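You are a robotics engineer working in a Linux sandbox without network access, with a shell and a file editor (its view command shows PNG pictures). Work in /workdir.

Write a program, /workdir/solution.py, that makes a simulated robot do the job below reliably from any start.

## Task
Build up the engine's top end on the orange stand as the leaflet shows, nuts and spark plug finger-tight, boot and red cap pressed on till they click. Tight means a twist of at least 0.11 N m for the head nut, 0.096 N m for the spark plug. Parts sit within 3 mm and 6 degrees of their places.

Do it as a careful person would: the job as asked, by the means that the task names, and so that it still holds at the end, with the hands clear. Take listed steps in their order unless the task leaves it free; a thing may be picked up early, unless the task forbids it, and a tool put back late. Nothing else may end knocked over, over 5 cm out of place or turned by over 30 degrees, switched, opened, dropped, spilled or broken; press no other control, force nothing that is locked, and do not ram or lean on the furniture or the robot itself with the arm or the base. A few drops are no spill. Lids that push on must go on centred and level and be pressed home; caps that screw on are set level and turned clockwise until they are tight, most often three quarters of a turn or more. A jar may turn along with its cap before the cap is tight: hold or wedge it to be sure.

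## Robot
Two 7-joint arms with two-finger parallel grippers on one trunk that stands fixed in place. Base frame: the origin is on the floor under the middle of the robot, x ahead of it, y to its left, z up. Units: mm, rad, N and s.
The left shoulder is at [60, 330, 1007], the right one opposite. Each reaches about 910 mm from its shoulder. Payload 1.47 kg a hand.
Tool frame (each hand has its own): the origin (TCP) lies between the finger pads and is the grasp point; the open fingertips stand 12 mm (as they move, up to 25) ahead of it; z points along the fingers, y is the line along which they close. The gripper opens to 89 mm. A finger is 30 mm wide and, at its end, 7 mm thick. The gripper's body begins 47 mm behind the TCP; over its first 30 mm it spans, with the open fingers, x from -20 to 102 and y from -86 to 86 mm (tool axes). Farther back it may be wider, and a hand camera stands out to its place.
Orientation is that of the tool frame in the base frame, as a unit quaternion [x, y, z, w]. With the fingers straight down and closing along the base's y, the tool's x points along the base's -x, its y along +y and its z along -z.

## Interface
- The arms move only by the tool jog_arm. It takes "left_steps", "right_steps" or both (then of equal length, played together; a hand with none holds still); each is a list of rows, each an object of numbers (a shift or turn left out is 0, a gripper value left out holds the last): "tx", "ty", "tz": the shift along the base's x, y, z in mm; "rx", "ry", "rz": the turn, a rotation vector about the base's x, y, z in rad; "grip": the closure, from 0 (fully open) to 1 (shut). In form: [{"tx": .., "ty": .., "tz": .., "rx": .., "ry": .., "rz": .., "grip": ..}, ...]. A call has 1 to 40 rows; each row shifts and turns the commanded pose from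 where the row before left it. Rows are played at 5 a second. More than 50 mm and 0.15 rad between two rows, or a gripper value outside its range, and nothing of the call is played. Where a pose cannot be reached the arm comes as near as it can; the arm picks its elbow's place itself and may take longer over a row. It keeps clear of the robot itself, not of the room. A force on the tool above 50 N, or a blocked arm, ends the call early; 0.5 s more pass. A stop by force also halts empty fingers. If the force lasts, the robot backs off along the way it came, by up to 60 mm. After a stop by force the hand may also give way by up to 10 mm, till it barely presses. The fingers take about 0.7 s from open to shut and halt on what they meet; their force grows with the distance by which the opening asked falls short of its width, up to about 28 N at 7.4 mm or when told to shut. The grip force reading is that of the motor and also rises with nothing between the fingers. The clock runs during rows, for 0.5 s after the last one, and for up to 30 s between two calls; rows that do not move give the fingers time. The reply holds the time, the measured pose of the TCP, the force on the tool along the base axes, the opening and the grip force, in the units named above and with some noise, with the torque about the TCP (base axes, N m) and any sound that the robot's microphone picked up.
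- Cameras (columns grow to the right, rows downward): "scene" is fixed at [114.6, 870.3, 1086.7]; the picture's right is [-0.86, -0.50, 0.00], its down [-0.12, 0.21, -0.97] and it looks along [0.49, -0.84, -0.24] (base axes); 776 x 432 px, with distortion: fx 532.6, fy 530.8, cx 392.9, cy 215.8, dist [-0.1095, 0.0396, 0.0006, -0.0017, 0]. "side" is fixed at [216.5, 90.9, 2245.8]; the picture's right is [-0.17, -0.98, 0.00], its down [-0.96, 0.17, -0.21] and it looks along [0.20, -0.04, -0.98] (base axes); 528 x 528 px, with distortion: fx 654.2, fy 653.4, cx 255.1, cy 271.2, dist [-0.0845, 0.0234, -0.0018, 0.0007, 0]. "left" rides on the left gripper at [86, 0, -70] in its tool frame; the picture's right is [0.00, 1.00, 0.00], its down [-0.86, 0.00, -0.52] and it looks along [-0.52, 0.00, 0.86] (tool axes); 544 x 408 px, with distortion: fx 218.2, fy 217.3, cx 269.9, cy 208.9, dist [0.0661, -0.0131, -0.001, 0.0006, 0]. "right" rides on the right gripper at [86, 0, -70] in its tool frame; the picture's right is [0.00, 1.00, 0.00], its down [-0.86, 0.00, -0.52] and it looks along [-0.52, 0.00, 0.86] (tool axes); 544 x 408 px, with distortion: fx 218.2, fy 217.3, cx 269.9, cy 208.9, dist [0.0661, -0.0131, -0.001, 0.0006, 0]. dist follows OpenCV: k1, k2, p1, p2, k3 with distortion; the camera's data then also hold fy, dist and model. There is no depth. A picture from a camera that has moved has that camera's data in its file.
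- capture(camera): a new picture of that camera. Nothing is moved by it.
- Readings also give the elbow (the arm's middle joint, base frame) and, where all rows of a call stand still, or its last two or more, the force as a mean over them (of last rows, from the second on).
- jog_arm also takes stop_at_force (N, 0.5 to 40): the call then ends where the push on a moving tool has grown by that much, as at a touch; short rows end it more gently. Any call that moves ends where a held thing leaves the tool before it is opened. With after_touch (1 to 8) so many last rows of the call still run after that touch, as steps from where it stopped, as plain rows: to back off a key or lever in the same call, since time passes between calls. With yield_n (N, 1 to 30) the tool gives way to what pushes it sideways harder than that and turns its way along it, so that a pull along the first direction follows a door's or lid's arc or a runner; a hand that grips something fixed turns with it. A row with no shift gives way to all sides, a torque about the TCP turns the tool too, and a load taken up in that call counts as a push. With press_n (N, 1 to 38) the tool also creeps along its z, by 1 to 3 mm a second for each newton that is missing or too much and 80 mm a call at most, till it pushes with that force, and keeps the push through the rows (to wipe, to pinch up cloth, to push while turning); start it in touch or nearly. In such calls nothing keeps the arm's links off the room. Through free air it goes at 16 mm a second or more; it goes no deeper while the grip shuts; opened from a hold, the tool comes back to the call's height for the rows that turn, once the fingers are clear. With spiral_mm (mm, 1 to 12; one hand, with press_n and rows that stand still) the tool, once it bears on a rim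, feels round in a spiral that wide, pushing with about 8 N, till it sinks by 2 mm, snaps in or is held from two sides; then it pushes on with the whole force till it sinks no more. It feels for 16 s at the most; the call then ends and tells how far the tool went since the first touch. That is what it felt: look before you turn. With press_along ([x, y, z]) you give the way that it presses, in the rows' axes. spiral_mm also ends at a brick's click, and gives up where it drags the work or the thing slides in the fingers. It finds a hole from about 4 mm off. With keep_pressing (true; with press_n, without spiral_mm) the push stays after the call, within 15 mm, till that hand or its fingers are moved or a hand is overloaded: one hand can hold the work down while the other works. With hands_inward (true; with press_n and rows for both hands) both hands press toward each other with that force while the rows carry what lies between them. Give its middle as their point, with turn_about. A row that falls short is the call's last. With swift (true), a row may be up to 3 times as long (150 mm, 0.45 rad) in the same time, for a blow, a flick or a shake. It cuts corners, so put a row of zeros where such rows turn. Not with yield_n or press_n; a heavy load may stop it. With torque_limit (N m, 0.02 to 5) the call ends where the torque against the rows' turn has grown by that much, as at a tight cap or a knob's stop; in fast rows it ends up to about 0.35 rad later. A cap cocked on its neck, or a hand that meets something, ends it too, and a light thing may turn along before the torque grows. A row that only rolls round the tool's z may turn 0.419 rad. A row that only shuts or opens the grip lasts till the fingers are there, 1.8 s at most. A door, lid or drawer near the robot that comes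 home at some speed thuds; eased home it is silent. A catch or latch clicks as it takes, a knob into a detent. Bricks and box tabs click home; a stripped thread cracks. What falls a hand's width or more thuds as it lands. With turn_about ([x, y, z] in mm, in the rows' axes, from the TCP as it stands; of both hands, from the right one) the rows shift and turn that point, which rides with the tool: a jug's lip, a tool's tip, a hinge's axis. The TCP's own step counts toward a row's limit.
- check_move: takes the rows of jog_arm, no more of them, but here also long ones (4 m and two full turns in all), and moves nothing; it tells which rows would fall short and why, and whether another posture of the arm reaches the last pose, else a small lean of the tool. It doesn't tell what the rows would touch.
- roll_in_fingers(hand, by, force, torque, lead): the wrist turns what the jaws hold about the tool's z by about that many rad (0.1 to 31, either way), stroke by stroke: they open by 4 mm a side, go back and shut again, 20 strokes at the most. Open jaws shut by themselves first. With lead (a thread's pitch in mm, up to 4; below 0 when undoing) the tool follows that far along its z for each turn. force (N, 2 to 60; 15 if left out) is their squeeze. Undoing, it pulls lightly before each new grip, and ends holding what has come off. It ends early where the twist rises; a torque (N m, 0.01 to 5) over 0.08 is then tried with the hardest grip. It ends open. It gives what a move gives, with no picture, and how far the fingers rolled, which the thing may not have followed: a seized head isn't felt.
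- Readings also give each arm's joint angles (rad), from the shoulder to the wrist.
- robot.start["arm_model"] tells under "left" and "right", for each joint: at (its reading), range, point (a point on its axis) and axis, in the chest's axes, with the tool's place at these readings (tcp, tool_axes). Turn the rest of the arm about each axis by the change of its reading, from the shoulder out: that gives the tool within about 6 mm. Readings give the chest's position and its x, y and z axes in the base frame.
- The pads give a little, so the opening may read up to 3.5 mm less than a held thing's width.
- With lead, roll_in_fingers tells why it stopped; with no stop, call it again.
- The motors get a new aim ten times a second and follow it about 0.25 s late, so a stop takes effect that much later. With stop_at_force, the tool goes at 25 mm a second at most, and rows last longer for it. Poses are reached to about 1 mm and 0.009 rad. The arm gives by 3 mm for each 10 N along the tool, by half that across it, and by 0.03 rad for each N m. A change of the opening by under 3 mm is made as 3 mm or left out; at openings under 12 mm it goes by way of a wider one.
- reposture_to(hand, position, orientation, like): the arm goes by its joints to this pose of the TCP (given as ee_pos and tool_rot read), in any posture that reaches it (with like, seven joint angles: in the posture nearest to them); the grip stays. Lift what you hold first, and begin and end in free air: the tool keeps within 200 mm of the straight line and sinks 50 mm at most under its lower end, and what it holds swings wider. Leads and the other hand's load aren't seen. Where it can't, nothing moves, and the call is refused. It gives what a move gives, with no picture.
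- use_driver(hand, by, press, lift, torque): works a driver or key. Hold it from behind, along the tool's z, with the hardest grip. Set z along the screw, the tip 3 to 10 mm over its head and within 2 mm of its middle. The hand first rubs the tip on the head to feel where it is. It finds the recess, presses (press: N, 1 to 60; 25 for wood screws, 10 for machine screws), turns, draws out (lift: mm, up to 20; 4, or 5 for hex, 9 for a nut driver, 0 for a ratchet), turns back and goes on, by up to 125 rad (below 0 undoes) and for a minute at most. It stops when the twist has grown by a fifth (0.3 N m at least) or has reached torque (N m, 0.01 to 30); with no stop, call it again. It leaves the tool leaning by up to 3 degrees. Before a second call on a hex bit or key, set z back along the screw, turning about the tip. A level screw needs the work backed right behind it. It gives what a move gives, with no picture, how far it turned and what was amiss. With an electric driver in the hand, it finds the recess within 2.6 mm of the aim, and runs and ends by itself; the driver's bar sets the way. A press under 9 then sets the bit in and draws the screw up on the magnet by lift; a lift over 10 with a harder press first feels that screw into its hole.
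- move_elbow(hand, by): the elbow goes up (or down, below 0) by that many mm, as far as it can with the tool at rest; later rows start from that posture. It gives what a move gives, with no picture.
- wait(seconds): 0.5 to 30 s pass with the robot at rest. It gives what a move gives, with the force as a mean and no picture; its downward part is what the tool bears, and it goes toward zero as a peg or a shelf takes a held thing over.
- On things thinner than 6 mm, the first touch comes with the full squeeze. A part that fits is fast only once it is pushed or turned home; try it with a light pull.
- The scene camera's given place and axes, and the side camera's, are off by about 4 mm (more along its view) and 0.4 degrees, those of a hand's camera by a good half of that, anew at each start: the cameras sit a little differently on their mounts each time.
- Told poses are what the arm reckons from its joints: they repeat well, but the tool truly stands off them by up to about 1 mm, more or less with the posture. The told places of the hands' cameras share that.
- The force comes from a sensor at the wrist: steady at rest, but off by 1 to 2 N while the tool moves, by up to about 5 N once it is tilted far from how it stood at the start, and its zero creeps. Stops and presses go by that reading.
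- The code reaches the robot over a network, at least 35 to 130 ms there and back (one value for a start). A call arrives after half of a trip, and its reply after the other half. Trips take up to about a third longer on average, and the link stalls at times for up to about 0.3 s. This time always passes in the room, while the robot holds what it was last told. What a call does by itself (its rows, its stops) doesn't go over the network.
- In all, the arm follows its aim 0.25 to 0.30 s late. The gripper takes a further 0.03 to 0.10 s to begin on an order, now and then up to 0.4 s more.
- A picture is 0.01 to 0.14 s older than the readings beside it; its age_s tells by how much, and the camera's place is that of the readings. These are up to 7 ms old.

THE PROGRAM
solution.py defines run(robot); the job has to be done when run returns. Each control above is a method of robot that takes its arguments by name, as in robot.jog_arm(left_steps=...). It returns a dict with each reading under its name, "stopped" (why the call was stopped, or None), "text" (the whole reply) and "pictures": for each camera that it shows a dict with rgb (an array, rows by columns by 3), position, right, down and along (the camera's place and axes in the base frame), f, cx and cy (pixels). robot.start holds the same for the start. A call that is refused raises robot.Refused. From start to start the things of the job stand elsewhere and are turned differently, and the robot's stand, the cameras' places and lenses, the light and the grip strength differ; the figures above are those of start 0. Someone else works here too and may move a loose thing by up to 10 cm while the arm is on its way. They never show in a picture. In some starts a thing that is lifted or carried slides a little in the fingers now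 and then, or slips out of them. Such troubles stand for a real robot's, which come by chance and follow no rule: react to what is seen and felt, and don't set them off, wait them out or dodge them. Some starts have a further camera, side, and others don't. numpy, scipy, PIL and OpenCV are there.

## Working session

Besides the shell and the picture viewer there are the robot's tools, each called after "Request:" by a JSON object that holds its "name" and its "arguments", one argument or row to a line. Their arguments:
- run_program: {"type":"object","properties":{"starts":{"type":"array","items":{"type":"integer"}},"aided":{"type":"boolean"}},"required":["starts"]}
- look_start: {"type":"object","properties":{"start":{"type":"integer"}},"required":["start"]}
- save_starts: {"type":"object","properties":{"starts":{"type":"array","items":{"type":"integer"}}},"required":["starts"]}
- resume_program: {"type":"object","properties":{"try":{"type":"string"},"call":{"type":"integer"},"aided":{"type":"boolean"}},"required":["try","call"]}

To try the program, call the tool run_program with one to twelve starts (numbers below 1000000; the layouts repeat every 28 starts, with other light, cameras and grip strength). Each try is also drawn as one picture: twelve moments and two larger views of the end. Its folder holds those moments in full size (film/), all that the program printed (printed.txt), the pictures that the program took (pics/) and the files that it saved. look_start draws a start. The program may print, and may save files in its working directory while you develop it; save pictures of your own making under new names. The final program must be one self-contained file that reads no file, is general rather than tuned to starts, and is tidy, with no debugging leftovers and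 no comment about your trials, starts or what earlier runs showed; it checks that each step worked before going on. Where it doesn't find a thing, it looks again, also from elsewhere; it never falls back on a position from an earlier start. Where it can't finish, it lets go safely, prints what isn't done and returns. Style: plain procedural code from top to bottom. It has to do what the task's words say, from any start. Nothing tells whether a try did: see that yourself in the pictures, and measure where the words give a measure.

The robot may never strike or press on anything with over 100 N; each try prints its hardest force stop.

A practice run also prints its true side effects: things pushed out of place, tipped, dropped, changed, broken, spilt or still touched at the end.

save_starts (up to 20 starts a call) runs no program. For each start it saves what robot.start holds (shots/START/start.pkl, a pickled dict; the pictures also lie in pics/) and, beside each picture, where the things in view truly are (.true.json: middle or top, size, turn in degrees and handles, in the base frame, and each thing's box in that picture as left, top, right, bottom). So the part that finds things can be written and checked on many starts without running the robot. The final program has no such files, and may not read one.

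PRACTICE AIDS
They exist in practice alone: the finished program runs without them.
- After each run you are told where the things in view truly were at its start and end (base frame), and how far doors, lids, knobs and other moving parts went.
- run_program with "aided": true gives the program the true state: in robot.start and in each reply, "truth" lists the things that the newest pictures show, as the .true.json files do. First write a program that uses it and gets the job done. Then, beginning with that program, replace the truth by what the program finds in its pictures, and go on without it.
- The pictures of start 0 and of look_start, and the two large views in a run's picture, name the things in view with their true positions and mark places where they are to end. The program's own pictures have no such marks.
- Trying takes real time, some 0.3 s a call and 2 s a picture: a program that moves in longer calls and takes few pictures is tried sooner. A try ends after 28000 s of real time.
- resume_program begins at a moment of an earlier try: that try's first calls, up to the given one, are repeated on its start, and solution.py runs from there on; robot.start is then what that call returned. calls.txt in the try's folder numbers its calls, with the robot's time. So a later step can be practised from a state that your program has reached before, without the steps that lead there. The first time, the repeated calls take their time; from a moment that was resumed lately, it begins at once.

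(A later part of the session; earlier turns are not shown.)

```bash
cd /workdir; cat src/c_models.py src/d_find.py
```

```text
# ---------------------------------------------------------------- models
# A part's own frame: the origin is the middle of its underside as it is fitted, z is up.

STUDS = [(32, -32), (-32, 32), (32, 32), (-32, -32)]  # the first two take the dowels
BOARD = 9.0         # heights over the bench
PLATE = 12.0
DECK = 76.0
STUD_TOP = 167.0
NECK_TOP = 75.0
NECK = (0, -73)
GASKET = 1.4        # thicknesses
BARREL = 60.0
HEAD_PLATE = 14.0
HEAD = 25.5


def model(solids, edges=(), marks=()):
    corners = np.vstack([body["corners"] for body in solids])
    middle = np.array([0, 0, (corners[:, 2].min() + corners[:, 2].max()) / 2])
    return {"solids": solids, "edges": list(edges), "marks": list(marks), "middle": middle, "corners": corners}


def face_mark(points, shade, side=1):
    """Points of a level face that show a shade to a camera which sees that face."""
    return {"points": points, "normals": np.tile(UP * side, (len(points), 1)), "shade": shade, "upper": False}


def side_mark(radius, heights, shade):
    """Points round a shiny cylinder; only those on its upper side show the shade."""
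    points = np.vstack([circle(radius, z, sides=12) for z in heights])
    return {"points": points, "normals": unit(points * [1, 1, 0]), "shade": shade, "upper": True}


def sideways(radius, x0, x1, z):
    """A cylinder along x."""
    return solid(*[circle(radius, x, sides=16)[:, [2, 0, 1]] + [0, 0, z] for x in (x0, x1)])


def engine_model():
    studs = [solid(circle(3.8, DECK, x, y, 12), circle(3.8, STUD_TOP - 4.5, x, y, 12), circle(3, STUD_TOP, x, y, 12))
             for x, y in STUDS]
    solids = [block(-75, 75, -92, 62, 0, PLATE), block(-43, 43, -43, 43, PLATE, DECK, 8), post(23.5, DECK, 117),
              block(-24, 24, -92, -42, PLATE, 63), post(13, 63, NECK_TOP, *NECK),
              sideways(30, -54, 54, 42), sideways(6, -68, 68, 42)] + studs
    return model(solids, [rim(oblong(-43, 43, -43, 43, DECK, 8), "any")] + [outline(stud, "any") for stud in studs])


def gasket_model(shade):
    holes = [circle(26.5, GASKET)] + [circle(6.5, GASKET, x, y) for x, y in STUDS]
    return model([block(-43, 43, -43, 43, 0, GASKET, 10)],
                 [rim(oblong(-43, 43, -43, 43, GASKET, 10), shade, GASKET)]
                 + [rim(hole, shade, GASKET, hole=True) for hole in holes])


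def barrel_model():
    port = sideways(13, 40, 58, 30)
    port_top = np.array([[x, y, 30 + np.sqrt(169 - y * y)] for x in (52, 54, 56) for y in (-8, -4, 0, 4, 8)])
    holes = [circle(23.75, BARREL)] + [circle(radius, BARREL, *stud)
                                       for radius, stud in zip((6.2, 6.2, 4.5, 4.5), STUDS)]
    edges = [rim(oblong(-43.2, 43.2, -43.2, 43.2, BARREL, 10), "light")]
    return model([block(-43, 43, -43, 43, 0, BARREL, 10), block(-46, 46, -46, 46, 8, 53, 12), port],
                 edges + [rim(hole, "light", hole=True) for hole in holes], [face_mark(port_top, "grey")])


def head_model():
    plate = block(-47.7, 47.7, -47.7, 47.7, 0, HEAD_PLATE, 15)
    fins = [(x, 46.5, HEAD) for x in (-19, -9.5, 0, 9.5, 19)] + [(x, 17, HEAD - 2) for x in (-38, -28.3, 28.3, 38)]
    solids = [plate, post(13, HEAD_PLATE, HEAD)] + [block(x - 1.2, x + 1.2, -y, y, HEAD_PLATE, z) for x, y, z in fins]
    holes = [circle(5.2, HEAD)] + [circle(4.5, HEAD_PLATE, x, y) for x, y in STUDS]
    edges = [outline(plate, "any")] + [rim(hole, "light", hole=True) for hole in holes]
    edges += [rim(oblong(x - 1.2, x + 1.2, -y, y, z), "light") for x, y, z in fins if abs(x) > 15]
    return model(solids, edges, [face_mark(circle(9, HEAD), "grey")])


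def round_model(profile, shade):
    """A convex turned part, from the radius, height and number of sides at each step of its profile."""
    body = solid(*[circle(radius, z, sides=sides) for radius, z, sides in profile])
    return model([body], [outline(body, shade)])


def dowel_model():
    body = post(5.8, 0, 16)
    marks = [side_mark(5.8, (4, 8, 12), "bright grey")]
    for z, side in ((0, -1), (16, 1)):
        marks += [face_mark(circle(5.3, z, sides=12), "bright grey", side),
                  face_mark(circle(1.5, z, sides=12), "black", side)]
    return model([body], [outline(body, "any"), rim(circle(4, 16), "light", hole=True), rim(circle(4, 0), "light")],
                 marks)


def washer_model():
    return model([post(8.5, 0, 2)], [rim(circle(8.5, 2), "warm", 2), rim(circle(4.5, 2), "warm", hole=True)])


def plug_model():
    thread, ceramic, terminal = post(5, 0, 12), post(5.3, 28, 51), post(1.9, 51, 59.5)
    return model([thread, post(6.5, 12, 17.5), post(9.2, 17.5, 28, sides=6), ceramic, terminal],
                 [outline(body, "any") for body in (thread, ceramic, terminal)],
                 [side_mark(5.3, (33, 40, 47), "bright grey"), side_mark(5, (3, 8), "grey")])


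def board_model(side, holders):
    """A parts board with two rails toward one side and its white holders (x, y, radius, height)."""
    rails = [block(x - 3, x + 3, 76 * side - 39, 76 * side + 39, BOARD, BOARD + 8) for x in (41, 109)]
    posts = [post(radius, BOARD, BOARD + height, x, y, 12) for x, y, radius, height in holders]
    tops = np.array([[x, y, BOARD + height] for x, y, radius, height in holders if radius < 4])
    return model([block(-150, 150, -150, 150, 0, BOARD)] + rails + posts,
                 [rim(oblong(-150, 150, -150, 150, BOARD), "wood", BOARD)] + [outline(body, "grey") for body in posts],
                 [face_mark(tops, "white")])


BOARDS = [board_model(1, [(-45, y, 3.3, 5) for y in (80, 20, -40, -100)] + [(-108, -90, 9.5, 13)]),
          board_model(-1, [(x, y, radius, height) for y in (100, 40, -20, -80)
                           for x, radius, height in ((-100, 3.3, 5), (-35, 6.5, 8), (-35, 3.3, 12))])]

MODELS = {
    "engine": engine_model(),
    "barrel": barrel_model(),
    "head": head_model(),
    "base gasket": gasket_model("green"),
    "head gasket": gasket_model("warm"),
    "cap": round_model([(15.4, 0, 24), (15.4, 13.5, 24)], "warm"),
    "boot": round_model([(9.75, 0, 24), (9.75, 37, 24), (5.5, 44, 24)], "black"),
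    "nut": round_model([(7.5, 0, 6), (7.5, 23, 6), (5, 26, 12), (2.5, 27.5, 12)], "yellow"),
    "plug": plug_model(),
    "washer": washer_model(),
    "dowel": dowel_model(),
}


def fingertip(opening):
    """How far ahead of the TCP the fingertips stand."""
    return 12 + 55 * (np.sqrt(1 - ((opening / 2 - 8.98) / 55) ** 2) - 0.7644)


def finger_solids(opening, closed=None):
    """Both fingers at an opening, or the room they sweep as they close from there."""
    closed = closed or opening
    inner, half, tip = closed / 2, opening / 2, fingertip(closed)
    solids = [block(-15, 15, inner, half + 7.2, tip - 40, tip),
              block(-15, 15, inner, half + 13, tip - 40, tip - 9),
              solid(oblong(-15, 15, half, half + 20, tip - 38), oblong(-15, 15, 15, half + 40, tip - 60),
                    oblong(-15, 15, 15, half + 40, tip - 78))]
    return solids + [solid(body["corners"] * [1, -1, 1]) for body in solids]


HAND_SOLIDS = [block(-20, 20, -50, 50, -83, -47), block(-30, 30, -50, 50, -140, -86), post(46, -300, -135, sides=12),
               block(-56, -28, -25, 25, -127, -86), block(66, 106, -20, 20, -92, -50),
               solid(oblong(70, 95, -8, 8, -80), oblong(25, 45, -8, 8, -130))]
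# ---------------------------------------------------------------- finding things

# kind: the shade of its patch in a picture, the gaps to close in it (px), its height, its least and greatest length
WANTED = {
    "barrel": ("bright grey", 5, 69, 65, 125),
    "head": ("grey", 5, 28, 75, 135),
    "base gasket": ("green", 5, 16, 50, 260),
    "head gasket": ("copper", 5, 14, 50, 260),
    "cap": ("red", 1, 16, 22, 55),
    "boot": ("black", 1, 16, 18, 70),
    "nut": ("brass", 1, 12, 12, 65),
    "plug": ("grey", 1, 15, 15, 80),
    "washer": ("copper", 5, 18, 10, 26),
    "dowel": ("grey", 1, 18, 7, 32),
}
SHIFTS = np.array(list(itertools.product(range(-9, 10), range(-9, 10), [0])), float)
LEAST_SCORE = 0.25
SYMMETRY = {"barrel": 360, "head": 180, "base gasket": 90, "head gasket": 90}  # the other parts are round
LYING_RADIUS = {"boot": 9.75, "nut": 6.5, "plug": 8.0, "dowel": 6.0}


def thing(kind, pose, shape=None, score=1.0):
    return {"kind": kind, "pose": pose, "model": shape or MODELS[kind], "score": score}


def middle_of(item):
    return carry(item["pose"], item["model"]["middle"])


def footprint(view, items, grow=0):
    """The pixels that these things cover."""
    mask = np.zeros(view["size"][::-1], np.uint8)
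    for item in items:
        for body in item["model"]["solids"]:
            corners = carry(item["pose"], body["corners"])
            if ((corners - view["eye"][:3, 3]) @ view["eye"][:3, 2]).min() > 5:
                spots = np.clip(pixels(view, corners), -2000, 2000)
                cv2.fillConvexPoly(mask, cv2.convexHull(np.round(spots).astype(np.int32)), 1)
    return cv2.dilate(mask, np.ones((2 * grow + 1, 2 * grow + 1), np.uint8)) > 0


def on_level(view, spots, z):
    """Where the rays through these pixels meet a level plane."""
    lens = np.array([[view["focal"][0], 0, view["centre"][0]], [0, view["focal"][1], view["centre"][1]], [0, 0, 1]])
    flat = cv2.undistortPoints(spots.reshape(-1, 1, 2).astype(float), lens, np.array(view["dist"], float))[:, 0]
    rays = np.c_[flat, np.ones(len(flat))] @ view["eye"][:3, :3].T
    eye = view["eye"][:3, 3]
    return eye + rays * ((z - eye[2]) / np.minimum(rays[:, 2], -0.05))[:, None]


def patches(view, shade, z, known, closing):
    """The patches of a shade that no known thing explains: middle, length, width and direction on a level."""
    mask = view["shades"][shade] > 50
    mask &= ~footprint(view, view["own"] + known, 1)
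    mask[-30:] = False
    mask = cv2.morphologyEx(mask.astype(np.uint8), cv2.MORPH_CLOSE, np.ones((closing, closing), np.uint8))
    mask = cv2.morphologyEx(mask, cv2.MORPH_OPEN, np.ones((3, 3), np.uint8))
    found = []
    for contour in cv2.findContours(mask, cv2.RETR_EXTERNAL, cv2.CHAIN_APPROX_NONE)[0]:
        (x, y), (length, width), angle = cv2.minAreaRect(on_level(view, contour, z)[:, :2].astype(np.float32))
        if width > length:
            length, width, angle = width, length, angle + 90
        place = np.array([x, y, z])
        found.append({"place": place, "length": length, "width": width, "angle": angle,
                      "range": np.linalg.norm(place - view["eye"][:3, 3]), "view": view})
    return found


def on_plate(world, places):
    """Whether places are over the stand's plate."""
    local = carry(np.linalg.inv(world["engine"]["pose"]), places)
    return (np.abs(local[..., 0]) < 75) & (np.abs(local[..., 1] + 15) < 77)


def ground(world, place):
    """The height of the stand's plate, the board or the bench under a place."""
    on_board = any((np.abs(carry(np.linalg.inv(board["pose"]), place)[:2]) < 150).all() for board in world["boards"])
    return world["bench"] + max(BOARD * on_board, PLATE * on_plate(world, place))


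def standing(place, z, angle=0.0):
    return frame([place[0], place[1], z], turn("z", angle))


def lying(kind, place, z, angle, pitch=0.0):
    rotation = turn("z", angle) @ turn("y", 90 - pitch) @ turn("z", 30)
    return frame(np.r_[place[:2], z + LYING_RADIUS[kind]] - rotation @ MODELS[kind]["middle"], rotation)


def leaning(kind, place, bench):
    """The poses of a round part that has slid half off a board."""
    rotations = [turn("z", angle) @ turn("y", 33) for angle in range(0, 360, 45)]
    return [frame(np.r_[place[:2], bench + 14] - rotation @ MODELS[kind]["middle"], rotation) for rotation in rotations]


def on_edge(place, floor):
    """The poses of a washer that leans on something."""
    return [frame(np.r_[place[:2], floor + 7], turn("z", angle) @ turn("y", 55)) for angle in range(0, 360, 60)]


@functools.lru_cache(None)
def underside(kind):
    """Points on the underside of a flat part, round its hollow middle."""
    planes = MODELS[kind]["solids"][0]["planes"]
    points = np.array(list(itertools.product(range(-48, 49, 2), range(-48, 49, 2), [0.5])))
    return points[(points @ planes[:, :3].T + planes[:, 3] < 0).all(1) & (np.hypot(*points.T[:2]) > 26)]


def settled(world, kind, pose):
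    """The pose of a flat part, tipped and lowered till it rests on the boards and their holders."""
    level, points = standing(pose[:3, 3], 0, bearing(pose[:3, 0])), underside(kind)
    cells = np.clip(np.rint(carry(level, points)[:, :2]), world["low"], world["high"] - 1) - world["low"]
    heights = np.maximum(world["floor"][tuple(cells.astype(int).T)],
                         world["bench"] + PLATE * on_plate(world, carry(level, points)))
    z, *slope = linprog([1, 0, 0], -np.c_[np.ones(len(points)), points[:, :2]], -heights, bounds=(None, None)).x
    return level @ frame(UP * z, Rotation.from_rotvec([slope[1], -slope[0], 0]).as_matrix())


def guesses(world, kind, patch):
    """The poses that a patch could stand for, each with how far off it may be."""
    place, angle = patch["place"], patch["angle"]
    floor = ground(world, place)
    floors = sorted({floor, *(ground(world, place + 20 * heading(way)) for way in range(0, 360, 45))})
    by_an_edge = len(floors) > 1
    upright, loose = [8, 8, 1.5, 0.5, 0.5, 1], [8, 8, 3, 12, 12, 15]
    if kind in ("barrel", "head"):
        poses = [standing(place, floor, angle + turned) for turned in range(0, SYMMETRY[kind], 90)]
        poses += [pose for pose in (settled(world, kind, pose) for pose in poses) if pose[2, 2] < 0.998]
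        return [(pose, [10, 10, 3, 5, 5, 10]) for pose in poses]
    if kind.endswith("gasket"):
        return [(standing(place, place[2], angle), [10, 10, 6, 8, 8, 10])]
    if kind == "washer":
        steep = [(pose, [6, 6, 1.5, 25, 25, 25]) for pose in on_edge(place, floor) if patch["length"] > 1.3 * patch["width"]]
        return [(standing(place, floor + lift), [6, 6, 1.5, 3, 3, 1]) for lift in (8, 0)] + steep
    result = [(standing(place, z), upright) for z in floors]
    if kind == "cap":
        return result + [(pose, loose) for pose in leaning(kind, place, world["bench"]) if by_an_edge]
    if kind == "dowel":
        return result + [(lying(kind, place, floor, angle + turned), loose)
                         for turned in (0, 45, 90, 135) if patch["width"] > 7]
    spare = abs(patch["length"] - 2 * MODELS[kind]["middle"][2]) / 2
    rests = [(z, 0) for z in floors] + [(world["bench"] + 5, pitch) for pitch in (-25, 25) if by_an_edge]
    for along, (z, pitch), turned in itertools.product((0,) if spare < 6 else (-spare, 0, spare), rests, (0, 180)):
        result.append((lying(kind, place + along * heading(angle), z, angle + turned, pitch), loose))
    return result


def covering(shade, patch, views, bench):
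    """The poses, at any height and tilt, in which a gasket best covers its shade in the views."""
    chance, eye = np.random.default_rng(0), patch["view"]["eye"][:3, 3]
    face = np.vstack([circle(31, 0, sides=12), oblong(-39, 39, -39, 39, 0, 12), circle(38, 0, sides=8)])
    beside = np.vstack([circle(19, 0, sides=8), oblong(-50, 50, -50, 50, 0, 25)])
    shares = (eye[2] - bench - chance.uniform(0, STUD_TOP, 4000)) / (eye[2] - patch["place"][2])
    places = eye + np.outer(shares, patch["place"] - eye)
    turns = Rotation.from_euler("zyz", chance.uniform(0, (90, 90, 360), (4000, 3)), degrees=True)
    for spread in (12, 8, 5, 3):
        places = places + chance.normal(0, spread, places.shape)
        turns = Rotation.from_rotvec(chance.normal(0, spread / 50, places.shape)) * turns
        inner, outer = (sum(sample(view["shades"][shade], pixels(view, points @ turns.inv().as_matrix() + places[:, None]))
                            for view in views).mean(1) for points in (face, beside))
        best = np.tile(np.argsort(outer - inner)[:40], 25)
        places, turns = places[best], turns[best]
    return [frame(place, rotation if rotation[2, 2] > 0 else rotation @ DOWN)
            for place, rotation in zip(places[:6], turns.as_matrix())]


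def views_of(views, place, most=4):
    """The nearest views that have this place in their picture."""
    place = np.asarray(place, float)[None]
    seeing = [view for view in views
              if in_picture(view, pixels(view, place))[0] and not hidden(view, place, view["own"])[0]]
    return sorted(seeing, key=lambda view: np.linalg.norm(view["eye"][:3, 3] - place))[:most]


def neighbours(items, place, within=170):
    return [item for item in items if np.linalg.norm((middle_of(item) - place)[:2]) < within]


def bore_sign(view, pose):
    """From -1 to 1, whether a nut's open end shows its dark bore; 0 if that end faces away."""
    if pose[:3, 2] @ unit(view["eye"][:3, 3] - pose[:3, 3]) > -0.1:
        return 0.0
    ring, bore = (sample(view["shades"]["log light"],
                         pixels(view, carry(pose, [circle(radius, z, sides=12) for z in (-1, 0, 1)])))
                  for radius in (5.3, 1.8))
    return float(np.clip(4 * (np.percentile(ring, 40, axis=1) - bore.mean(1)).max() - 1, -1, 1))


def odds(world, kind, pose, views):
    """What speaks for or against a pose of a loose part, apart from its edges."""
    middle = carry(pose, MODELS[kind]["middle"])
    heights = [middle[2] - ground(world, middle + 2 * heading(way)) for way in range(0, 360, 90)]
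    if max(heights) < 0.3:
        return -1.0
    if kind in ("nut", "plug", "boot") and abs(pose[2, 2]) > 0.8:
        return -0.15 * (max(heights) < DECK)
    floating = kind in LYING_RADIUS and abs(pose[2, 2]) < 0.02 and min(heights) > LYING_RADIUS[kind] + 4
    return (0.15 * np.mean([bore_sign(view, pose) for view in views]) if kind == "nut" else 0.0) - 0.1 * floating


def detect(world, kind, views, known, count):
    """Up to so many things of a kind in the views, the surest first."""
    shade, closing, height, shortest, longest = WANTED[kind]
    masked = known + (holders(world) if kind in ("dowel", "plug") else [])
    if shade in ("green", "copper"):  # nothing on the engine has these shades
        masked = [item for item in known if item["kind"] != "engine" or kind == "washer"]
    seeds = [patch for view in views
             for patch in patches(view, shade, world["bench"] + height, masked, closing)
             if shortest < patch["length"] < longest and patch["range"] < 430]
    found, tried = [], []
    for patch in sorted(seeds, key=lambda patch: patch["range"]):
        place = patch["place"]
        if sum(np.linalg.norm(place - other) < 10 for other in tried) >= 2:
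            continue
        if any(np.linalg.norm((middle_of(item) - place)[:2]) < 9 and item["score"] > 0.7 for item in found):
            continue
        tried.append(place)
        seeing, near = views_of(views, place, 3) or [patch["view"]], neighbours(known, place)
        options, spans = guesses(world, kind, patch), (6, 5, 4, 3, 2, 2)
        if kind.endswith("gasket"):
            seeing = seeing + [view for view in [patch["view"]] if not any(view is other for other in seeing)]
            options += [(pose, [6, 6, 6, 10, 10, 10]) for pose in covering(shade, patch, seeing, world["bench"])]
            spans = (14, 10, 8, 6, 4, 3, 2, 2)
        for guess, spread in options:
            if kind in ("dowel", "plug"):
                match = likeness(MODELS[kind], guess, seeing, near, SHIFTS) - 0.005 * np.linalg.norm(SHIFTS, axis=1)
                guess, spans = shifted(guess, SHIFTS[match.argmax()]), spans[-3:]
            pose, score, in_sight = fit(MODELS[kind], guess, seeing, spread, near, spans)
            if in_sight > 0.3:
                found.append(dict(thing(kind, pose, score=score), rank=score + odds(world, kind, pose, seeing)))
    kept = []
    for item in sorted(found, key=lambda item: -item["rank"]):
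        alone = all(np.linalg.norm(middle_of(item) - middle_of(other)) > 11 for other in kept)
        if alone and len(kept) < count and item["score"] > LEAST_SCORE:
            kept.append(item)
    return kept


def top_map(views, shade, z, low, high, known):
    """A shade on a level plane, 1 mm a cell, as most of the views that see each cell have it."""
    grid = np.dstack(np.meshgrid(np.arange(low[0], high[0], 4.0), np.arange(low[1], high[1], 4.0), [z], indexing="ij"))
    size = (4 * grid.shape[1], 4 * grid.shape[0])
    total, weight = np.zeros(size[::-1], np.float32), np.zeros(size[::-1], np.float32)
    for view in views:
        spots = cv2.resize(pixels(view, grid + [1.5, 1.5, 0]).astype(np.float32), size)
        free = ~footprint(view, view["own"] + known, 1)
        seen = in_picture(view, spots) * sample(free * np.uint8(100), spots)
        total += seen * sample(view["shades"][shade], spots)
        weight += seen
    return total / np.maximum(weight, 0.5), weight > 0.5


def find_engine(shape, views, bench, low, high):
    """The engine's pose and its score, from the orange plate that shows round it."""
    orange = np.max([top_map([view], "warm", bench + PLATE, low, high, [])[0] for view in views], axis=0)[::4, ::4]
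    cells = np.dstack(np.meshgrid(*[np.arange(-140, 141, 4.0)] * 2, [0], indexing="ij"))
    matches = []
    for angle in range(0, 360, 5):
        x, y, _ = np.moveaxis(cells @ turn("z", angle), 2, 0)
        inside = (np.abs(x) < 75) & (np.abs(y + 15) < 77)
        covered = ((np.abs(x) < 50) & (np.abs(y) < 43)) | ((np.abs(x) < 24) & (y < 0))
        template = np.where(inside & ~covered, 1, -1 * ((np.abs(x) < 95) & (np.abs(y + 15) < 97)))
        match = cv2.filter2D(orange, -1, template.astype(np.float32), borderType=cv2.BORDER_CONSTANT)
        matches.append((match.max(), angle, low + 4 * np.array(np.unravel_index(match.argmax(), match.shape))))
    plate = rim(oblong(-74.5, 74.5, -91.5, 61.5, PLATE), "warm", PLATE)
    shape = dict(shape, edges=shape["edges"] + [plate])
    fits = [fit(shape, frame(np.r_[place, bench], turn("z", angle)), views, [10, 10, 3, 0.1, 0.1, 6],
                spans=(10, 8, 6, 4, 3, 2, 2))[:2]
            for _, angle, place in sorted(matches, key=lambda match: -match[0])[:8]]
    return max(fits, key=lambda result: result[1])


def find_boards(views, engine, low, high):
    """The two parts boards."""
    bench = engine["pose"][2, 3]
    wood, _ = top_map(views, "wood", bench + BOARD, low, high, [engine])
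    mask = cv2.morphologyEx((wood > 0.5).astype(np.uint8), cv2.MORPH_OPEN, np.ones((9, 9), np.uint8))
    boards = []
    for contour in cv2.findContours(mask, cv2.RETR_EXTERNAL, cv2.CHAIN_APPROX_NONE)[0]:
        place, sides, angle = cv2.minAreaRect((contour[:, 0, ::-1] + low).astype(np.float32))
        if not 250 < min(sides) <= max(sides) < 360:
            continue
        seeing = views_of(views, np.r_[place, bench], 5) or views
        pose = fit(dict(BOARDS[0], edges=BOARDS[0]["edges"][:1]), standing(place, bench, angle), seeing,
                   [15, 15, 0.3, 0.05, 0.05, 4], [engine], (14, 8, 4, 2))[0]
        ways = [(shape, pose @ frame(rotation=turn("z", turned))) for shape in BOARDS for turned in range(0, 360, 90)]
        shape, pose = max(ways, key=lambda way: likeness(*way, seeing, [engine])[0])
        pose, score, _ = fit(shape, pose, seeing, [2, 2, 0.3, 0.05, 0.05, 1], [engine], (3, 2))
        boards.append(thing("board", standing(pose[:3, 3], bench, bearing(pose[:3, 0])), shape, score))
    return sorted(boards, key=lambda board: -board["score"])[:2]


def holders(world):
    """The white pins and sockets on the boards, which could be taken for small parts."""
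    return [thing("holders", board["pose"], model(board["model"]["solids"][3:])) for board in world["boards"]]


def find_clutter(world, views, known):
    """Blocks round what else is on the bench: low ones for coloured things, a slope for the leaflet."""
    low, high, bench = world["low"], world["high"], world["bench"]
    clutter = []
    for shade, closing in (("brass", 9), ("white", 31)):
        mask = (top_map(views, shade, bench + 5, low, high, known)[0] > 0.5).astype(np.uint8)
        mask = cv2.morphologyEx(cv2.erode(mask, np.ones((3, 3))), cv2.MORPH_CLOSE, np.ones((closing, closing)))
        for contour in cv2.findContours(mask, cv2.RETR_EXTERNAL, cv2.CHAIN_APPROX_SIMPLE)[0]:
            base = np.c_[contour[:, 0, ::-1] + low, np.full(len(contour), bench)]
            if cv2.contourArea(contour) < 1500:
                continue
            if shade == "brass":
                clutter.append(thing("rag", np.eye(4), model([solid(base, base + 60 * UP)])))
            elif base[:, 0].min() > world["engine"]["pose"][0, 3] + 90 and np.ptp(base[:, 1]) > 120:
                clutter.append(thing("leaflet", np.eye(4), model([solid(base, base + [60, 0, 270])])))
    return clutter
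```

```bash
cd /workdir; cat src/e_space.py src/f_plan.py
```

```text
# ---------------------------------------------------------------- free space and reach

MARGINS = {"bare": 0, "tight": 1, "easy": 3, "wide": 7}  # by how much things are widened in the height maps
CLEARANCE = 1.2  # under the fingertips


def surface(solids, spacing):
    """Points all over these solids, their corners and edges first."""
    corners, edges, faces = [body["corners"] for body in solids], [], []
    for triangle in np.vstack([points[ConvexHull(points).simplices] for points in corners]):
        count = int(np.ptp(triangle, axis=0).max() / spacing) + 1
        weights = np.array([(i, j, count - i - j) for i in range(count + 1) for j in range(count + 1 - i)]) / count
        edges.append(weights[weights.min(1) == 0] @ triangle)
        faces.append(weights[weights.min(1) > 0] @ triangle)
    points = np.vstack(corners + edges + faces)
    return points[np.unique(np.floor(points / spacing), axis=0, return_index=True)[1]].astype(np.float32)


@functools.lru_cache(None)
def hand_points(opening, closed, spacing=9):
    """Points on the fingertips, and on the rest of the hand, in the tool's frame."""
    solids = finger_solids(opening, closed)
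    return surface(solids[:2] + solids[3:5], 3), surface(solids[2::3] + HAND_SOLIDS, spacing)


def everything(world, but=None):
    things = world["boards"] + world["clutter"] + world["parts"] + [world["engine"]]
    return [item for item in things if item and item is not but]


def free_space(world, things):
    """Height maps of these things on the bench, 1 mm a cell."""
    low = world["low"]
    heights = np.full((world["high"] - low).astype(int), world["bench"], np.float32)
    for item in things:
        for body in item["model"]["solids"]:
            corners = carry(item["pose"], body["corners"])
            mask = np.zeros(heights.shape, np.uint8)
            hull = cv2.convexHull(np.rint(corners[:, :2] - low)[:, ::-1].astype(np.int32))
            y, x, width, height = cv2.boundingRect(cv2.fillConvexPoly(mask, hull, 1))
            cells = np.argwhere(mask[x:x + height, y:y + width]) + [x, y]
            planes = body["planes"] @ np.linalg.inv(item["pose"])
            planes = planes[planes[:, 2] > 0.15]
            tops = -(((cells + low) @ planes[:, :2].T + planes[:, 3]) / planes[:, 2])
            heights[tuple(cells.T)] = np.maximum(heights[tuple(cells.T)], tops.min(1, initial=corners[:, 2].max()))
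    space = {name: cv2.dilate(heights, cv2.getStructuringElement(cv2.MORPH_ELLIPSE, (2 * by + 1, 2 * by + 1)))
             for name, by in MARGINS.items()}
    return dict(space, low=low)


def gaps(space, margin, poses, points):
    """For each pose, the least height of the points over a height map."""
    heights, result = space[margin], []
    for start in range(0, len(poses), 50):
        some = poses[start:start + 50].astype(np.float32)
        x, y, z = np.moveaxis(some[:, :3, :3] @ points.T + some[:, :3, 3:], 1, 0)
        rows = np.clip(x + float(0.5 - space["low"][0]), 0, heights.shape[0] - 1).astype(np.int32)
        columns = np.clip(y + float(0.5 - space["low"][1]), 0, heights.shape[1] - 1).astype(np.int32)
        result.append((z - heights.ravel()[rows * heights.shape[1] + columns]).min(1))
    return np.concatenate(result)


def headroom(space, poses, opening, closed, slack=0):
    """How far the hand could sink from each pose: at most, and with room to spare round the fingers."""
    tips, rest = hand_points(opening, closed, 5 if slack else 9)
    body = gaps(space, "easy" if slack else "wide", poses, rest) - 3
    return [np.minimum(gaps(space, margin, poses, tips) - CLEARANCE, body) for margin in ("tight", "easy")]


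def spare_reach(shoulder, poses):
    """How much farther the arm could stretch at these poses of its tool."""
    arm = poses[..., :3, 3] - 247 * poses[..., :3, 2] - shoulder
    along = (arm * poses[..., :3, 2]).sum(-1)
    across = np.sqrt(np.maximum((arm * arm).sum(-1) - along ** 2, 0))
    return 649 - np.hypot(across - 76, along)


def twist(shoulder, poses):
    """How far the tool is rolled from having its camera on the side away from the shoulder."""
    x, z = poses[..., :3, 0], poses[..., :3, 2]
    level = x + x[..., 2:] / (1.001 - z[..., 2:]) * (z - UP)
    return wrapped(bearing(level) - bearing(poses[..., :3, 3] - shoulder))


def strain(shoulder, poses, rise, slack):
    """A cost for how awkward these poses, and the same ones raised, are for the arm; infinite if it can't."""
    raised = poses.copy()
    raised[..., 2, 3] += rise
    spare = np.minimum(spare_reach(shoulder, poses), spare_reach(shoulder, raised))
    rolled = np.abs(twist(shoulder, poses))
    aside = np.linalg.norm(np.cross(poses[..., :3, 2], unit((poses[..., :3, 3] - shoulder) * LEVEL)) * UP, axis=-1)
    cost = np.maximum(25 - spare, 0) / 25 + np.maximum(rolled - 110, 0) / 30 + np.maximum(300 - 649 + spare, 0) / 50
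    return np.where((spare > 6 - 3 * slack) & (rolled < 158 + 3 * slack), cost + aside ** 2, np.inf)


def swing(pose):
    """The rotation vector by which the tool leans from straight down."""
    return unit(np.cross(-UP, pose[:3, 2])) * np.arccos(np.clip(-pose[2, 2], -1, 1))


def route(space, shoulder, start, goal, points, pull):
    """Poses from over the start to over the goal that keep the points clear of the bench's things.

    The way bends toward the shoulder by pull, and the tool never rolls through the wrist's dead side.
    """
    ends = np.array([start, goal])
    swings, twists = np.array([swing(start), swing(goal)]), twist(shoulder, ends)
    turning = np.degrees(np.linalg.norm(swings[1] - swings[0])) + abs(twists[1] - twists[0])
    share = np.linspace(0, 1, int(max(np.linalg.norm(goal[:3, 3] - start[:3, 3]) / 12, turning / 2.5, pull / 5)) + 2)
    weights = np.c_[1 - share, share]
    places = weights @ ends[:, :3, 3]
    places += pull * np.sin(np.pi * share)[:, None] * unit((shoulder - places) * LEVEL)
    rolls = turn("z", (weights @ twists + bearing(places - shoulder))[:, None])
    poses = np.array([frame(place, Rotation.from_rotvec(lean).as_matrix() @ roll @ DOWN)
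                      for place, lean, roll in zip(places, weights @ swings, rolls)])
    length = np.linalg.norm((goal - start)[:2, 3]) + 2 * turning + pull
    for _ in range(2):
        clear = poses[:, 2, 3] - gaps(space, "wide", poses, points) + min(4 + length / 5, 25)
        poses[:, 2, 3] = np.maximum(poses[:, 2, 3], maximum_filter1d(clear, 9))
        inward = unit((shoulder - poses[:, :3, 3]) * LEVEL)
        poses[:, :3, 3] += inward * np.maximum(4 - spare_reach(shoulder, poses), 0)[:, None]
    return poses

# ---------------------------------------------------------------- planning grasps

ANY_WAY = tuple(range(0, 180, 15))


def grip_kind(site, width, half, turns=ANY_WAY, depth=7.0, slide=12, lean=37.5, enough=1.0, least=0.4,
              thin=False, keep_off=(), overhang=0.0, cost=0.0):
    """A way to hold a part.

    The pads close along the y axis of the site (a pose in the part's frame, which may be turned about the
    part's axis) on faces that reach half = (x, z) from it. The fingertips may reach depth past the site and
    slide aside from it. They should cover enough of those faces, no less than the least share of that, and
    none of the points to keep off. For a thin part they may go down till they touch what it lies on. The part is
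    wider than its holder by overhang.
    """
    faces = np.array(list(itertools.product(np.linspace(-half[0], half[0], 7), [0], np.linspace(-half[1], half[1], 7))))
    return {"site": site, "width": width, "faces": faces, "turns": turns, "depth": depth, "enough": enough,
            "least": least, "thin": thin, "keep off": np.reshape(keep_off, (-1, 3)), "overhang": overhang, "cost": cost,
            "slides": np.arange(-slide, slide + 1, 3), "leans": np.arange(-min(lean, 30), lean + 1, 7.5)}


def end_pinch(length):
    return grip_kind(frame(UP * length / 2, turn("x", 90)), length, (2, 2), (0,), 5.0, 12, 30, cost=2.0)


GASKET_GRIPS = [grip_kind(frame(UP * 0.7), 86.0, (30, 0), (0, 90), 11.0, 33, 45, 0.42, thin=True),
                grip_kind(frame((0, 32.4, 0.7)), 21.2, (13, 0), (0, 90, 180, 270), 6.0, 0, 7.5, thin=True, cost=1.0)]
GRIPS = {
    "cap": [grip_kind(frame(UP * 7), 31.0, (0, 5.5), depth=6.0)],
    "dowel": [grip_kind(frame(UP * 8), 12.0, (0, 6)), end_pinch(16.0)],
    "base gasket": GASKET_GRIPS,
    "barrel": [grip_kind(frame((0, 32.3, 54)), 27.0, (11, 5), (0, 90, 180, 270), 9.5, 0, 15)],
    "head gasket": GASKET_GRIPS,
    "head": [grip_kind(frame(UP * 19.3), 78.4, (12, 3), (90,), 4.0, 12, 45, 0.6, 0.2)],
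    "washer": [grip_kind(frame(UP), 17.0, (1, 0.5), depth=3.5, lean=30, least=0.7, thin=True, overhang=4.0)],
    "nut": [grip_kind(frame(UP * 12), 15.0, (0, 10)), end_pinch(27.5)],
    "plug": [grip_kind(frame(UP * 40), 10.5, (0, 10), keep_off=[(x, 0, -12) for x in (-8, 0, 8)]),
             grip_kind(frame(UP * 23), 17.5, (0, 4), cost=0.5)],
    "boot": [grip_kind(frame(UP * 26), 19.5, (0, 10), depth=8.5)],
}


def is_round(kind):
    return kind not in SYMMETRY


def levelled(item):
    """A part's pose; a round one that doesn't stand upright is rolled so that its y axis is level."""
    axis = item["pose"][:3, 2]
    if not is_round(item["kind"]) or abs(axis[2]) > 0.97:
        return item["pose"]
    y = unit(np.cross(UP, axis))
    return frame(item["pose"][:3, 3], np.c_[np.cross(y, axis), y, axis])


def insets(poses, points, width):
    """How far inside the pads' outline the points lie, for each pose of the tool."""
    local = (points - poses[:, None, :3, 3]) @ poses[:, :3, :3]
    return np.minimum(15 - np.abs(local[..., 0]), fingertip(width) - local[..., 2])


def grasps_at(space, site, up, grip):
    """The free grasps at one site of a part: poses of the tool, openings, widths, touches and costs."""
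    width, poses, costs = grip["width"], [], []
    for across in (site[:3, 1], -site[:3, 1]):
        axes = np.c_[np.cross(across, up), across, up]
        for lean in grip["leans"]:
            rotation = axes @ turn("y", -lean) @ DOWN
            corner = 15 * abs(np.sin(np.radians(lean)))
            for slide in grip["slides"]:
                tip = site[:3, 3] + axes @ (slide, 0, corner - grip["depth"])
                poses.append(frame(tip - fingertip(width) * rotation[:, 2], rotation))
                costs.append(grip["cost"] + max(lean, -1.5 * lean) / 30 + abs(slide) / 60 + 12 * across[2] ** 2)
    poses, found = np.array(poses), []
    for play, extra in ((14, 0.0), (7, 0.7)):
        opening = min(width + play, OPEN)
        at_most, easily = headroom(space, poses, opening, width + grip["overhang"])
        for higher in [0, 2, 4] + [6] * (grip["depth"] > 10) + [-CLEARANCE] * grip["thin"]:
            rise, touching = np.maximum(-at_most, 0) + higher, higher < 0
            raised = poses.copy()
            raised[:, :3, 3] += np.outer(rise, up)
            covered = ramp(insets(raised, carry(site, grip["faces"]), width), 0, 3.5).mean(1) / grip["enough"]
            good = (covered > 0.22) & (at_most < 0) if touching else covered > grip["least"]
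            good &= (insets(raised, carry(site, grip["keep off"]), width) < -1.5).all(1)
            cost = costs + 3 * np.maximum(1 - covered, 0) + extra + 1.0 * (easily + rise < -0.5) + 0.7 * touching
            found += [(pose, opening, width, touching, price) for pose, price in zip(raised[good], cost[good])]
        poses, costs = poses[at_most < -1], np.array(costs)[at_most < -1]
        if opening == OPEN or not len(poses):
            break
    return found


def rough_grips(item):
    """Grips that serve only to lay a part aside: on a gasket's faces, or level across a small part in any direction."""
    if item["kind"].endswith("gasket"):
        return [grip_kind(frame(out * heading(angle) + UP * 0.7, turn("z", angle - 90) @ turn("x", -90)), GASKET,
                          (8, 6), (0, 90, 180, 270), 8.0, 12, 45) for angle, out in ((0, 35), (45, 46))]
    corners, back = carry(item["pose"], item["model"]["corners"]), np.linalg.inv(levelled(item))
    sites = [frame(middle_of(item), turn("z", angle)) for angle in ANY_WAY]
    return [grip_kind(back @ site, np.ptp(corners @ site[:3, 1]).round(), (2, 2), (0,), 5.0, 9, 45, cost=3.0)
            for site in sites]


def grasps(space, item, like=None):
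    """The free grasps of a part; with like, only those that close much as that pose of the tool does."""
    found, rolls = [], is_round(item["kind"])
    for grip in GRIPS[item["kind"]] + (rough_grips(item) if item.get("rough") else []):
        for angle in grip["turns"]:
            site = levelled(item) @ frame(rotation=turn("z", angle)) @ grip["site"]
            up = unit(UP - site[2, 1] * site[:3, 1]) if rolls else site[:3, 2]
            level = abs(site[2, 1]) < (0.55 if rolls else 0.8 if item.get("rough") else 0.35) and up[2] > 0.3
            if level and (like is None or abs(site[:3, 1] @ like[:3, 1]) > 0.97):
                found += grasps_at(space, site, up, grip)
    return found


def alike(kind, pose, steps=15):
    """The poses in which a part fills the same place."""
    poses = [pose @ frame(rotation=turn("z", angle)) for angle in range(0, 360, SYMMETRY.get(kind, steps))]
    if kind == "dowel":
        poses += [other @ frame(UP * 16, DOWN) for other in poses]
    return np.array(poses)


def awkwardness(job, hand, poses, rise, slack=0):
    """The arm's strain at these poses; infinite near a pose that it has failed to reach."""
    cost = strain(job["shoulders"][hand], poses, rise, slack)
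    for pose in job["banned"][hand]:
        near = np.linalg.norm((poses - pose)[:, :2, 3], axis=1) < 50
        cost[near & (apart(poses[:, :3, :3], pose[:3, :3]) < 20)] = np.inf
    return cost


def best_release(job, space, hand, holds, widths, costs, goal, slack=0):
    """Which hold to use and at which target, so that the hand is free and in reach there.

    A hold is the tool's pose in the part's frame. The goal has the targets (poses of the part), how far over
    them the part comes in, how far over them it may be let go, and the cost of each mm of that.
    Returns the whole cost, the hold's number, the tool's pose at the target and how far over it to let go.
    """
    poses = (goal["targets"] @ holds[:, None]).reshape(-1, 4, 4)
    index = np.arange(len(poses)) // len(goal["targets"])
    least = costs[index] + awkwardness(job, hand, poses, goal["entry"] + 10, slack)
    least[(poses[:, 2, 2] > 0.3) | (poses[:, 2, 0] < -0.7)] = np.inf  # the fingers up, or the camera underneath
    order, best = np.argsort(least), (11.0 + 3 * slack, None, None, None)
    for start in range(0, len(order), 600):
        some = order[start:start + 600]
        some = some[least[some] < best[0]]
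        for width in set(widths[index[some]]):
            group = some[widths[index[some]] == width]
            at_most, easily = headroom(space, poses[group], min(width + 6, OPEN), width, slack)
            drop = np.maximum(-at_most, 0)
            cost = least[group] + np.minimum(goal["drop cost"] * drop, 4) + 0.7 * (easily + drop < -0.5)
            cost += np.where(drop > goal["drop"] + slack, np.inf, 2.0 * (drop > goal["drop"]))
            if cost.min() < best[0]:
                best = (cost.min(), index[group][cost.argmin()], poses[group][cost.argmin()], drop[cost.argmin()])
        if not len(some):
            break
    return best


def best_plan(job, item, goal, hands=HANDS, like=None):
    """The easiest way for one hand to take a part and bring it to the goal, or None.

    With like, the tool is to take it turned much as in that pose. A grasp that was tried before costs more.
    """
    space = free_space(job, everything(job, but=item))
    found, plans = grasps(space, item, like), []
    if not found:
        return None
    poses, openings, widths, touches, costs = map(np.array, zip(*found))
    for pose in job["tried"]:
        costs += (np.linalg.norm((poses - pose)[:, :3, 3], axis=1) < 25) * (np.abs(poses[:, :3, 1] @ pose[:3, 1]) > 0.98)
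    for hand in hands:
        turning = apart(poses[:, :3, :3], tool_pose(job, hand)[:3, :3])
        cost = costs + awkwardness(job, hand, poses, 50) + turning / 400
        if like is not None:
            cost += np.linalg.norm((poses - like)[:, :3, 3], axis=1) / 60
        some = np.flatnonzero(np.isfinite(cost) & (like is None or apart(poses[:, :3, :3], like[:3, :3]) < 18))
        holds = np.linalg.inv(levelled(item)) @ poses[some]
        whole, chosen, release, _ = best_release(job, space, hand, holds, widths[some], cost[some], goal)
        if chosen is not None:
            best = some[chosen]
            plans.append({"cost": whole, "hand": hand, "item": item, "pose": poses[best], "release": release,
                          "opening": openings[best], "width": widths[best], "touching": touches[best]})
    return min(plans, key=lambda plan: plan["cost"], default=None)


def step(kind, spot, seat, entry, press, drop=0.5, drop_cost=0.0, tight=None):
    """A part's way onto the engine, with heights over the bench.

    It comes in at the entry and is pushed toward its seat with press. It may be let go up to drop over the seat.
    A screwed part then goes on down till it is tight.
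    """
    return {"kind": kind, "seat": frame((*spot, seat)), "entry": entry - seat, "press": press,
            "drop": drop, "drop cost": drop_cost, "tight": frame((*spot, tight or seat))}


CLICKING = ("cap", "boot")
BARREL_TOP = DECK + GASKET + BARREL
HEAD_FOOT = BARREL_TOP + GASKET
STEPS = (
    [step("cap", NECK, 64.3, NECK_TOP, 25)]
    + [step("dowel", stud, DECK - 8, STUD_TOP, 5, 85, 0.01) for stud in STUDS[:2]]
    + [step("base gasket", (0, 0), DECK, STUD_TOP, 5, 75, 0.4), step("barrel", (0, 0), DECK + GASKET, STUD_TOP, 8)]
    + [step("dowel", stud, BARREL_TOP - 8, STUD_TOP, 5, 28, 0.03) for stud in STUDS[:2]]
    + [step("head gasket", (0, 0), BARREL_TOP, STUD_TOP, 5, 22, 0.4), step("head", (0, 0), HEAD_FOOT, STUD_TOP, 8)]
    + [step("washer", stud, HEAD_FOOT + HEAD_PLATE, STUD_TOP, 0, 15.0, 0.25) for stud in STUDS]
    + [step("nut", stud, STUD_TOP - 4.5, STUD_TOP, 4, tight=HEAD_FOOT + HEAD_PLATE + 2) for stud in STUDS]
    + [step("plug", (0, 0), HEAD_FOOT + 20.2, HEAD_FOOT + HEAD, 4, tight=HEAD_FOOT + 14.7),
       step("boot", (0, 0), HEAD_FOOT + 45.7, HEAD_FOOT + 74.7, 25)]
)


def goal_of(job, task):
    return dict(task, targets=alike(task["kind"], job["engine"]["pose"] @ task["seat"]))


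def with_part(whole, kind, pose):
    """A model with a part added at a pose in its frame."""
    def moved(body):
        return solid(carry(pose, body["corners"]))

    edges = [outline(moved(edge["body"]), edge["shade"]) if "body" in edge else
             {**edge, "from": carry(pose, edge["from"]), "to": carry(pose, edge["to"])}
             for edge in MODELS[kind]["edges"] if kind in SYMMETRY or kind == "plug"]
    return model(whole["solids"] + [moved(body) for body in MODELS[kind]["solids"]], whole["edges"] + edges)


def screwing_poses(engine):
    """The tool straight over each stud and rolled all round, as when it turns a nut."""
    return np.array([engine @ frame((*stud, STUD_TOP + 26), turn("z", angle) @ DOWN)
                     for stud in STUDS for angle in range(0, 360, 20)])


def swept_plate(engine, shift):
    corners = carry(engine["pose"], oblong(-79, 79, -96, 66, 0))
    return np.vstack([corners, corners + shift])


def highest_within(space, corners):
    """The highest point of a height map inside the hull of these corners."""
    mask = np.zeros(space["tight"].shape, np.uint8)
    cv2.fillConvexPoly(mask, cv2.convexHull(np.rint(corners[:, :2] - space["low"])[:, ::-1].astype(np.int32)), 1)
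    return space["tight"][mask > 0].max()


def best_slide(job):
    """The hand that is to turn the nuts, and the least slide of the stand that lets it reach every stud."""
    engine, options = job["engine"], []
    fixed = free_space(job, job["boards"] + job["clutter"])
    loose = free_space(job, job["parts"])
    for hand, shift in itertools.product(HANDS, itertools.product(range(-160, 1, 5), range(-30, 31, 5), [0])):
        poses = screwing_poses(shifted(engine["pose"], shift))
        lack = max(12 - spare_reach(job["shoulders"][hand], poses[::18]).min(), 0)
        options.append((np.linalg.norm(shift) + 20 * lack, hand, np.array(shift, float), poses))
    best = (np.inf, HANDS[0], np.zeros(3))
    for cost, hand, shift, poses in sorted(options, key=lambda option: option[0]):
        if cost > best[0]:
            break
        way = swept_plate(engine, shift)
        if shift.any() and highest_within(fixed, way) > job["bench"] + 1:
            continue
        cost += 30 * (shift.any() and highest_within(loose, way) > job["bench"] + 1)
        cost += 200 * (gaps(fixed, "wide", poses, hand_points(27, 27)[1]).min() < 10)
        best = min(best, (cost, hand, shift), key=lambda option: option[0])
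    return best[1:]


def resting(item):
    """How a part would rest flat at the origin, its far end or its x axis toward +x."""
    kind = item["kind"]
    return lying(kind, np.zeros(3), 0, 0) if kind in LYING_RADIUS and abs(item["pose"][2, 2]) < 0.8 else np.eye(4)


def free_places(job, things, size, inside, inward=0.0):
    """Some places so far inside the boards that have so much room to these things, the nearer ones first.

    With inward, places near the robot's middle line count for more.
    """
    space, places = free_space(job, things), []
    room = cv2.distanceTransform((space["wide"] < job["bench"] + BOARD + 1).astype(np.uint8), cv2.DIST_L2, 5)
    for _, board in itertools.product(range(3), job["boards"]):
        cells = np.argwhere(room > size)
        offsets = (cells + space["low"] - board["pose"][:2, 3]) @ board["pose"][:2, :2]
        cells = cells[np.abs(offsets).max(1) < 150 - inside]
        if len(cells):
            far = np.abs(cells + space["low"]) @ [0.1 + inward, inward]
            best = cells[(np.minimum(room[tuple(cells.T)], size + 17) - far).argmax()]
            places.append(np.r_[best + space["low"], job["bench"] + BOARD])
            cv2.circle(room, best[::-1].tolist(), 60, 0, -1)
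    return places


def tipped(item, tilt):
    """The poses of a part that stands on its edge, tilted so far from lying flat at the origin."""
    rotations = [turn("z", way) @ turn("x", tilt) @ turn("z", -way) for way in range(0, 360, 45)]
    return [frame(UP * (3 - (item["model"]["corners"] @ rotation[2]).min()), rotation) for rotation in rotations]


def goal_aside(job, item, inward=0.0, tilt=0):
    """Free places on the boards where a part can be laid down, or set on its edge with a tilt so that it tips over.

    A gasket may lie on a holder or over a board's edge.
    """
    kind, rest = item["kind"], levelled(dict(item, pose=resting(item)))
    size = np.abs(item["model"]["corners"] - item["model"]["middle"]).max() + 6
    angles = range(-90, 91, 30) if rest[2, 2] < 0.8 else range(0, 360, 30)
    if kind.endswith("gasket"):
        others = [other for other in everything(job, item) if other["kind"] != "board"]
        places = free_places(job, others, size, 80 if tilt else 10, inward)
        targets = [settled(job, kind, standing(place, 0, angle)) for place in places for angle in angles]
    else:
        places = free_places(job, everything(job, item), size, 80 if tilt else 30, inward)
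        targets = [frame(place, turn("z", angle)) @ rest for place in places for angle in angles]
    if tilt:
        targets = [target @ pose for target in targets for pose in tipped(item, tilt)]
    return {"targets": np.reshape(targets, (-1, 4, 4)), "entry": 30, "drop": 12.0, "drop cost": 0.5, "tilt": tilt}


def plan_aside(job, item, onward=None):
    """A plan and a goal for laying a part aside; if it can be, where either hand can take it on to the onward goal."""
    left = dict(job, parts=[other for other in job["parts"] if other is not item])
    for inward in (0.0, 0.4) if onward else ():
        goal = goal_aside(job, item, inward)
        for _ in range(12):
            plan = best_plan(job, item, goal)
            if plan is None:
                break
            target = plan["release"] @ np.linalg.inv(plan["pose"]) @ levelled(item)
            same = np.array([np.abs(alike(item["kind"], other) - target).max((1, 2)).min() < 0.1
                             for other in goal["targets"]])
            if best_plan(left, dict(item, pose=target), onward):
                return plan, dict(goal, targets=goal["targets"][same])
            goal = dict(goal, targets=goal["targets"][~same])
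    for tilt in (0, 35, 50) if item.get("rough") else (0,):
        goal = goal_aside(job, item, tilt=tilt)
        plan = best_plan(job, item, goal)
        if plan:
            return plan, goal
    return None, None


def can_take(job, item, others):
    """Whether a hand can reach a grasp of a part that is free of the other things."""
    poses = np.array([found[0] for found in grasps(free_space(job, others), item)])
    return len(poses) > 0 and any(np.isfinite(awkwardness(job, hand, poses, 50)).any() for hand in HANDS)


def drag_targets(job, item):
    """Where a part could be dragged to, the best first: a gasket till it overhangs a board, others just aside."""
    pose, options = item["pose"], []
    if item["kind"].endswith("gasket"):
        for board, side in itertools.product(job["boards"], range(0, 360, 90)):
            edge = board["pose"] @ frame(rotation=turn("z", side))
            for along, inside in itertools.product(range(-110, 111, 10), (11, 19)):
                poses = alike(item["kind"], edge @ frame((150 - inside, along, BOARD)))
                target = poses[apart(poses[:, :3, :3], pose[:3, :3]).argmin()]
                options.append((np.linalg.norm((target - pose)[:3, 3]) + 10 * inside, target))
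    else:
        for length, way in itertools.product((40, 70, 120), range(0, 360, 30)):
            shift = length * heading(way)
            sinks = ground(job, pose[:3, 3]) - ground(job, pose[:3, 3] + shift)
            options.append((length + shift[0], shifted(pose, shift - UP * sinks)))
    return [target for _, target in sorted(options, key=lambda option: option[0])]


def dragging_poses(item, opening):
    """The tool with its fingertips on top of a part, and how far it leans."""
    flat = item["kind"].endswith("gasket")
    top = middle_of(item) + 0.7 * UP
    if not flat:
        top[2] = carry(item["pose"], item["model"]["corners"])[:, 2].max()
    ways = list(itertools.product(range(0, 360, 90 if flat else 30), (0, 15, 30, 45)))
    rotations = [(item["pose"][:3, :3] if flat else np.eye(3)) @ turn("z", angle) @ turn("y", -lean) @ DOWN
                 for angle, lean in ways]
    poses = [frame(top - rotation @ (-15 * bool(lean), 0, fingertip(opening)), rotation)
             for rotation, (_, lean) in zip(rotations, ways)]
    return np.array(poses), np.array(ways)[:, 1]


def dragged(item, target, share=1.0):
    """The level motion that takes a part a share of its way to a target."""
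    middle, angle = middle_of(item), wrapped(bearing(target[:3, 0]) - bearing(item["pose"][:3, 0]))
    shift = (carry(target, item["model"]["middle"]) - middle) * LEVEL
    return frame(middle + share * shift, turn("z", share * angle)) @ frame(-middle)


def plan_drag(job, item):
    """A way to drag a part to where it can be taken: the hand, its opening and first pose, and the part's target."""
    kind, others = item["kind"], everything(job, item)
    space, opening = free_space(job, others), 62 if kind.endswith("gasket") else 4
    points = (surface(item["model"]["solids"], 3) if is_round(kind) else underside(kind)).astype(np.float32)
    poses, leans = dragging_poses(item, opening)
    free = headroom(space, poses, opening, opening)[0] > -1
    for target in drag_targets(job, item):
        way = np.array([dragged(item, target, share) @ item["pose"] for share in np.linspace(0, 1, 25)])
        room = gaps(space, "bare", way, points)
        if room.min() < min(room[0], 0) - 1.5:
            continue
        ends = dragged(item, target) @ poses
        usable = free & (headroom(space, ends, opening, opening)[0] > -1)
        costs = [np.where(usable, awkwardness(job, hand, poses, 50) + awkwardness(job, hand, ends, 40), np.inf)
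                 + leans / 30 for hand in HANDS]
        if np.isfinite(costs).any() and can_take(job, dict(item, pose=target), others):
            hand, best = np.unravel_index(np.argmin(costs), np.shape(costs))
            return HANDS[hand], opening, poses[best], target
    return None
```

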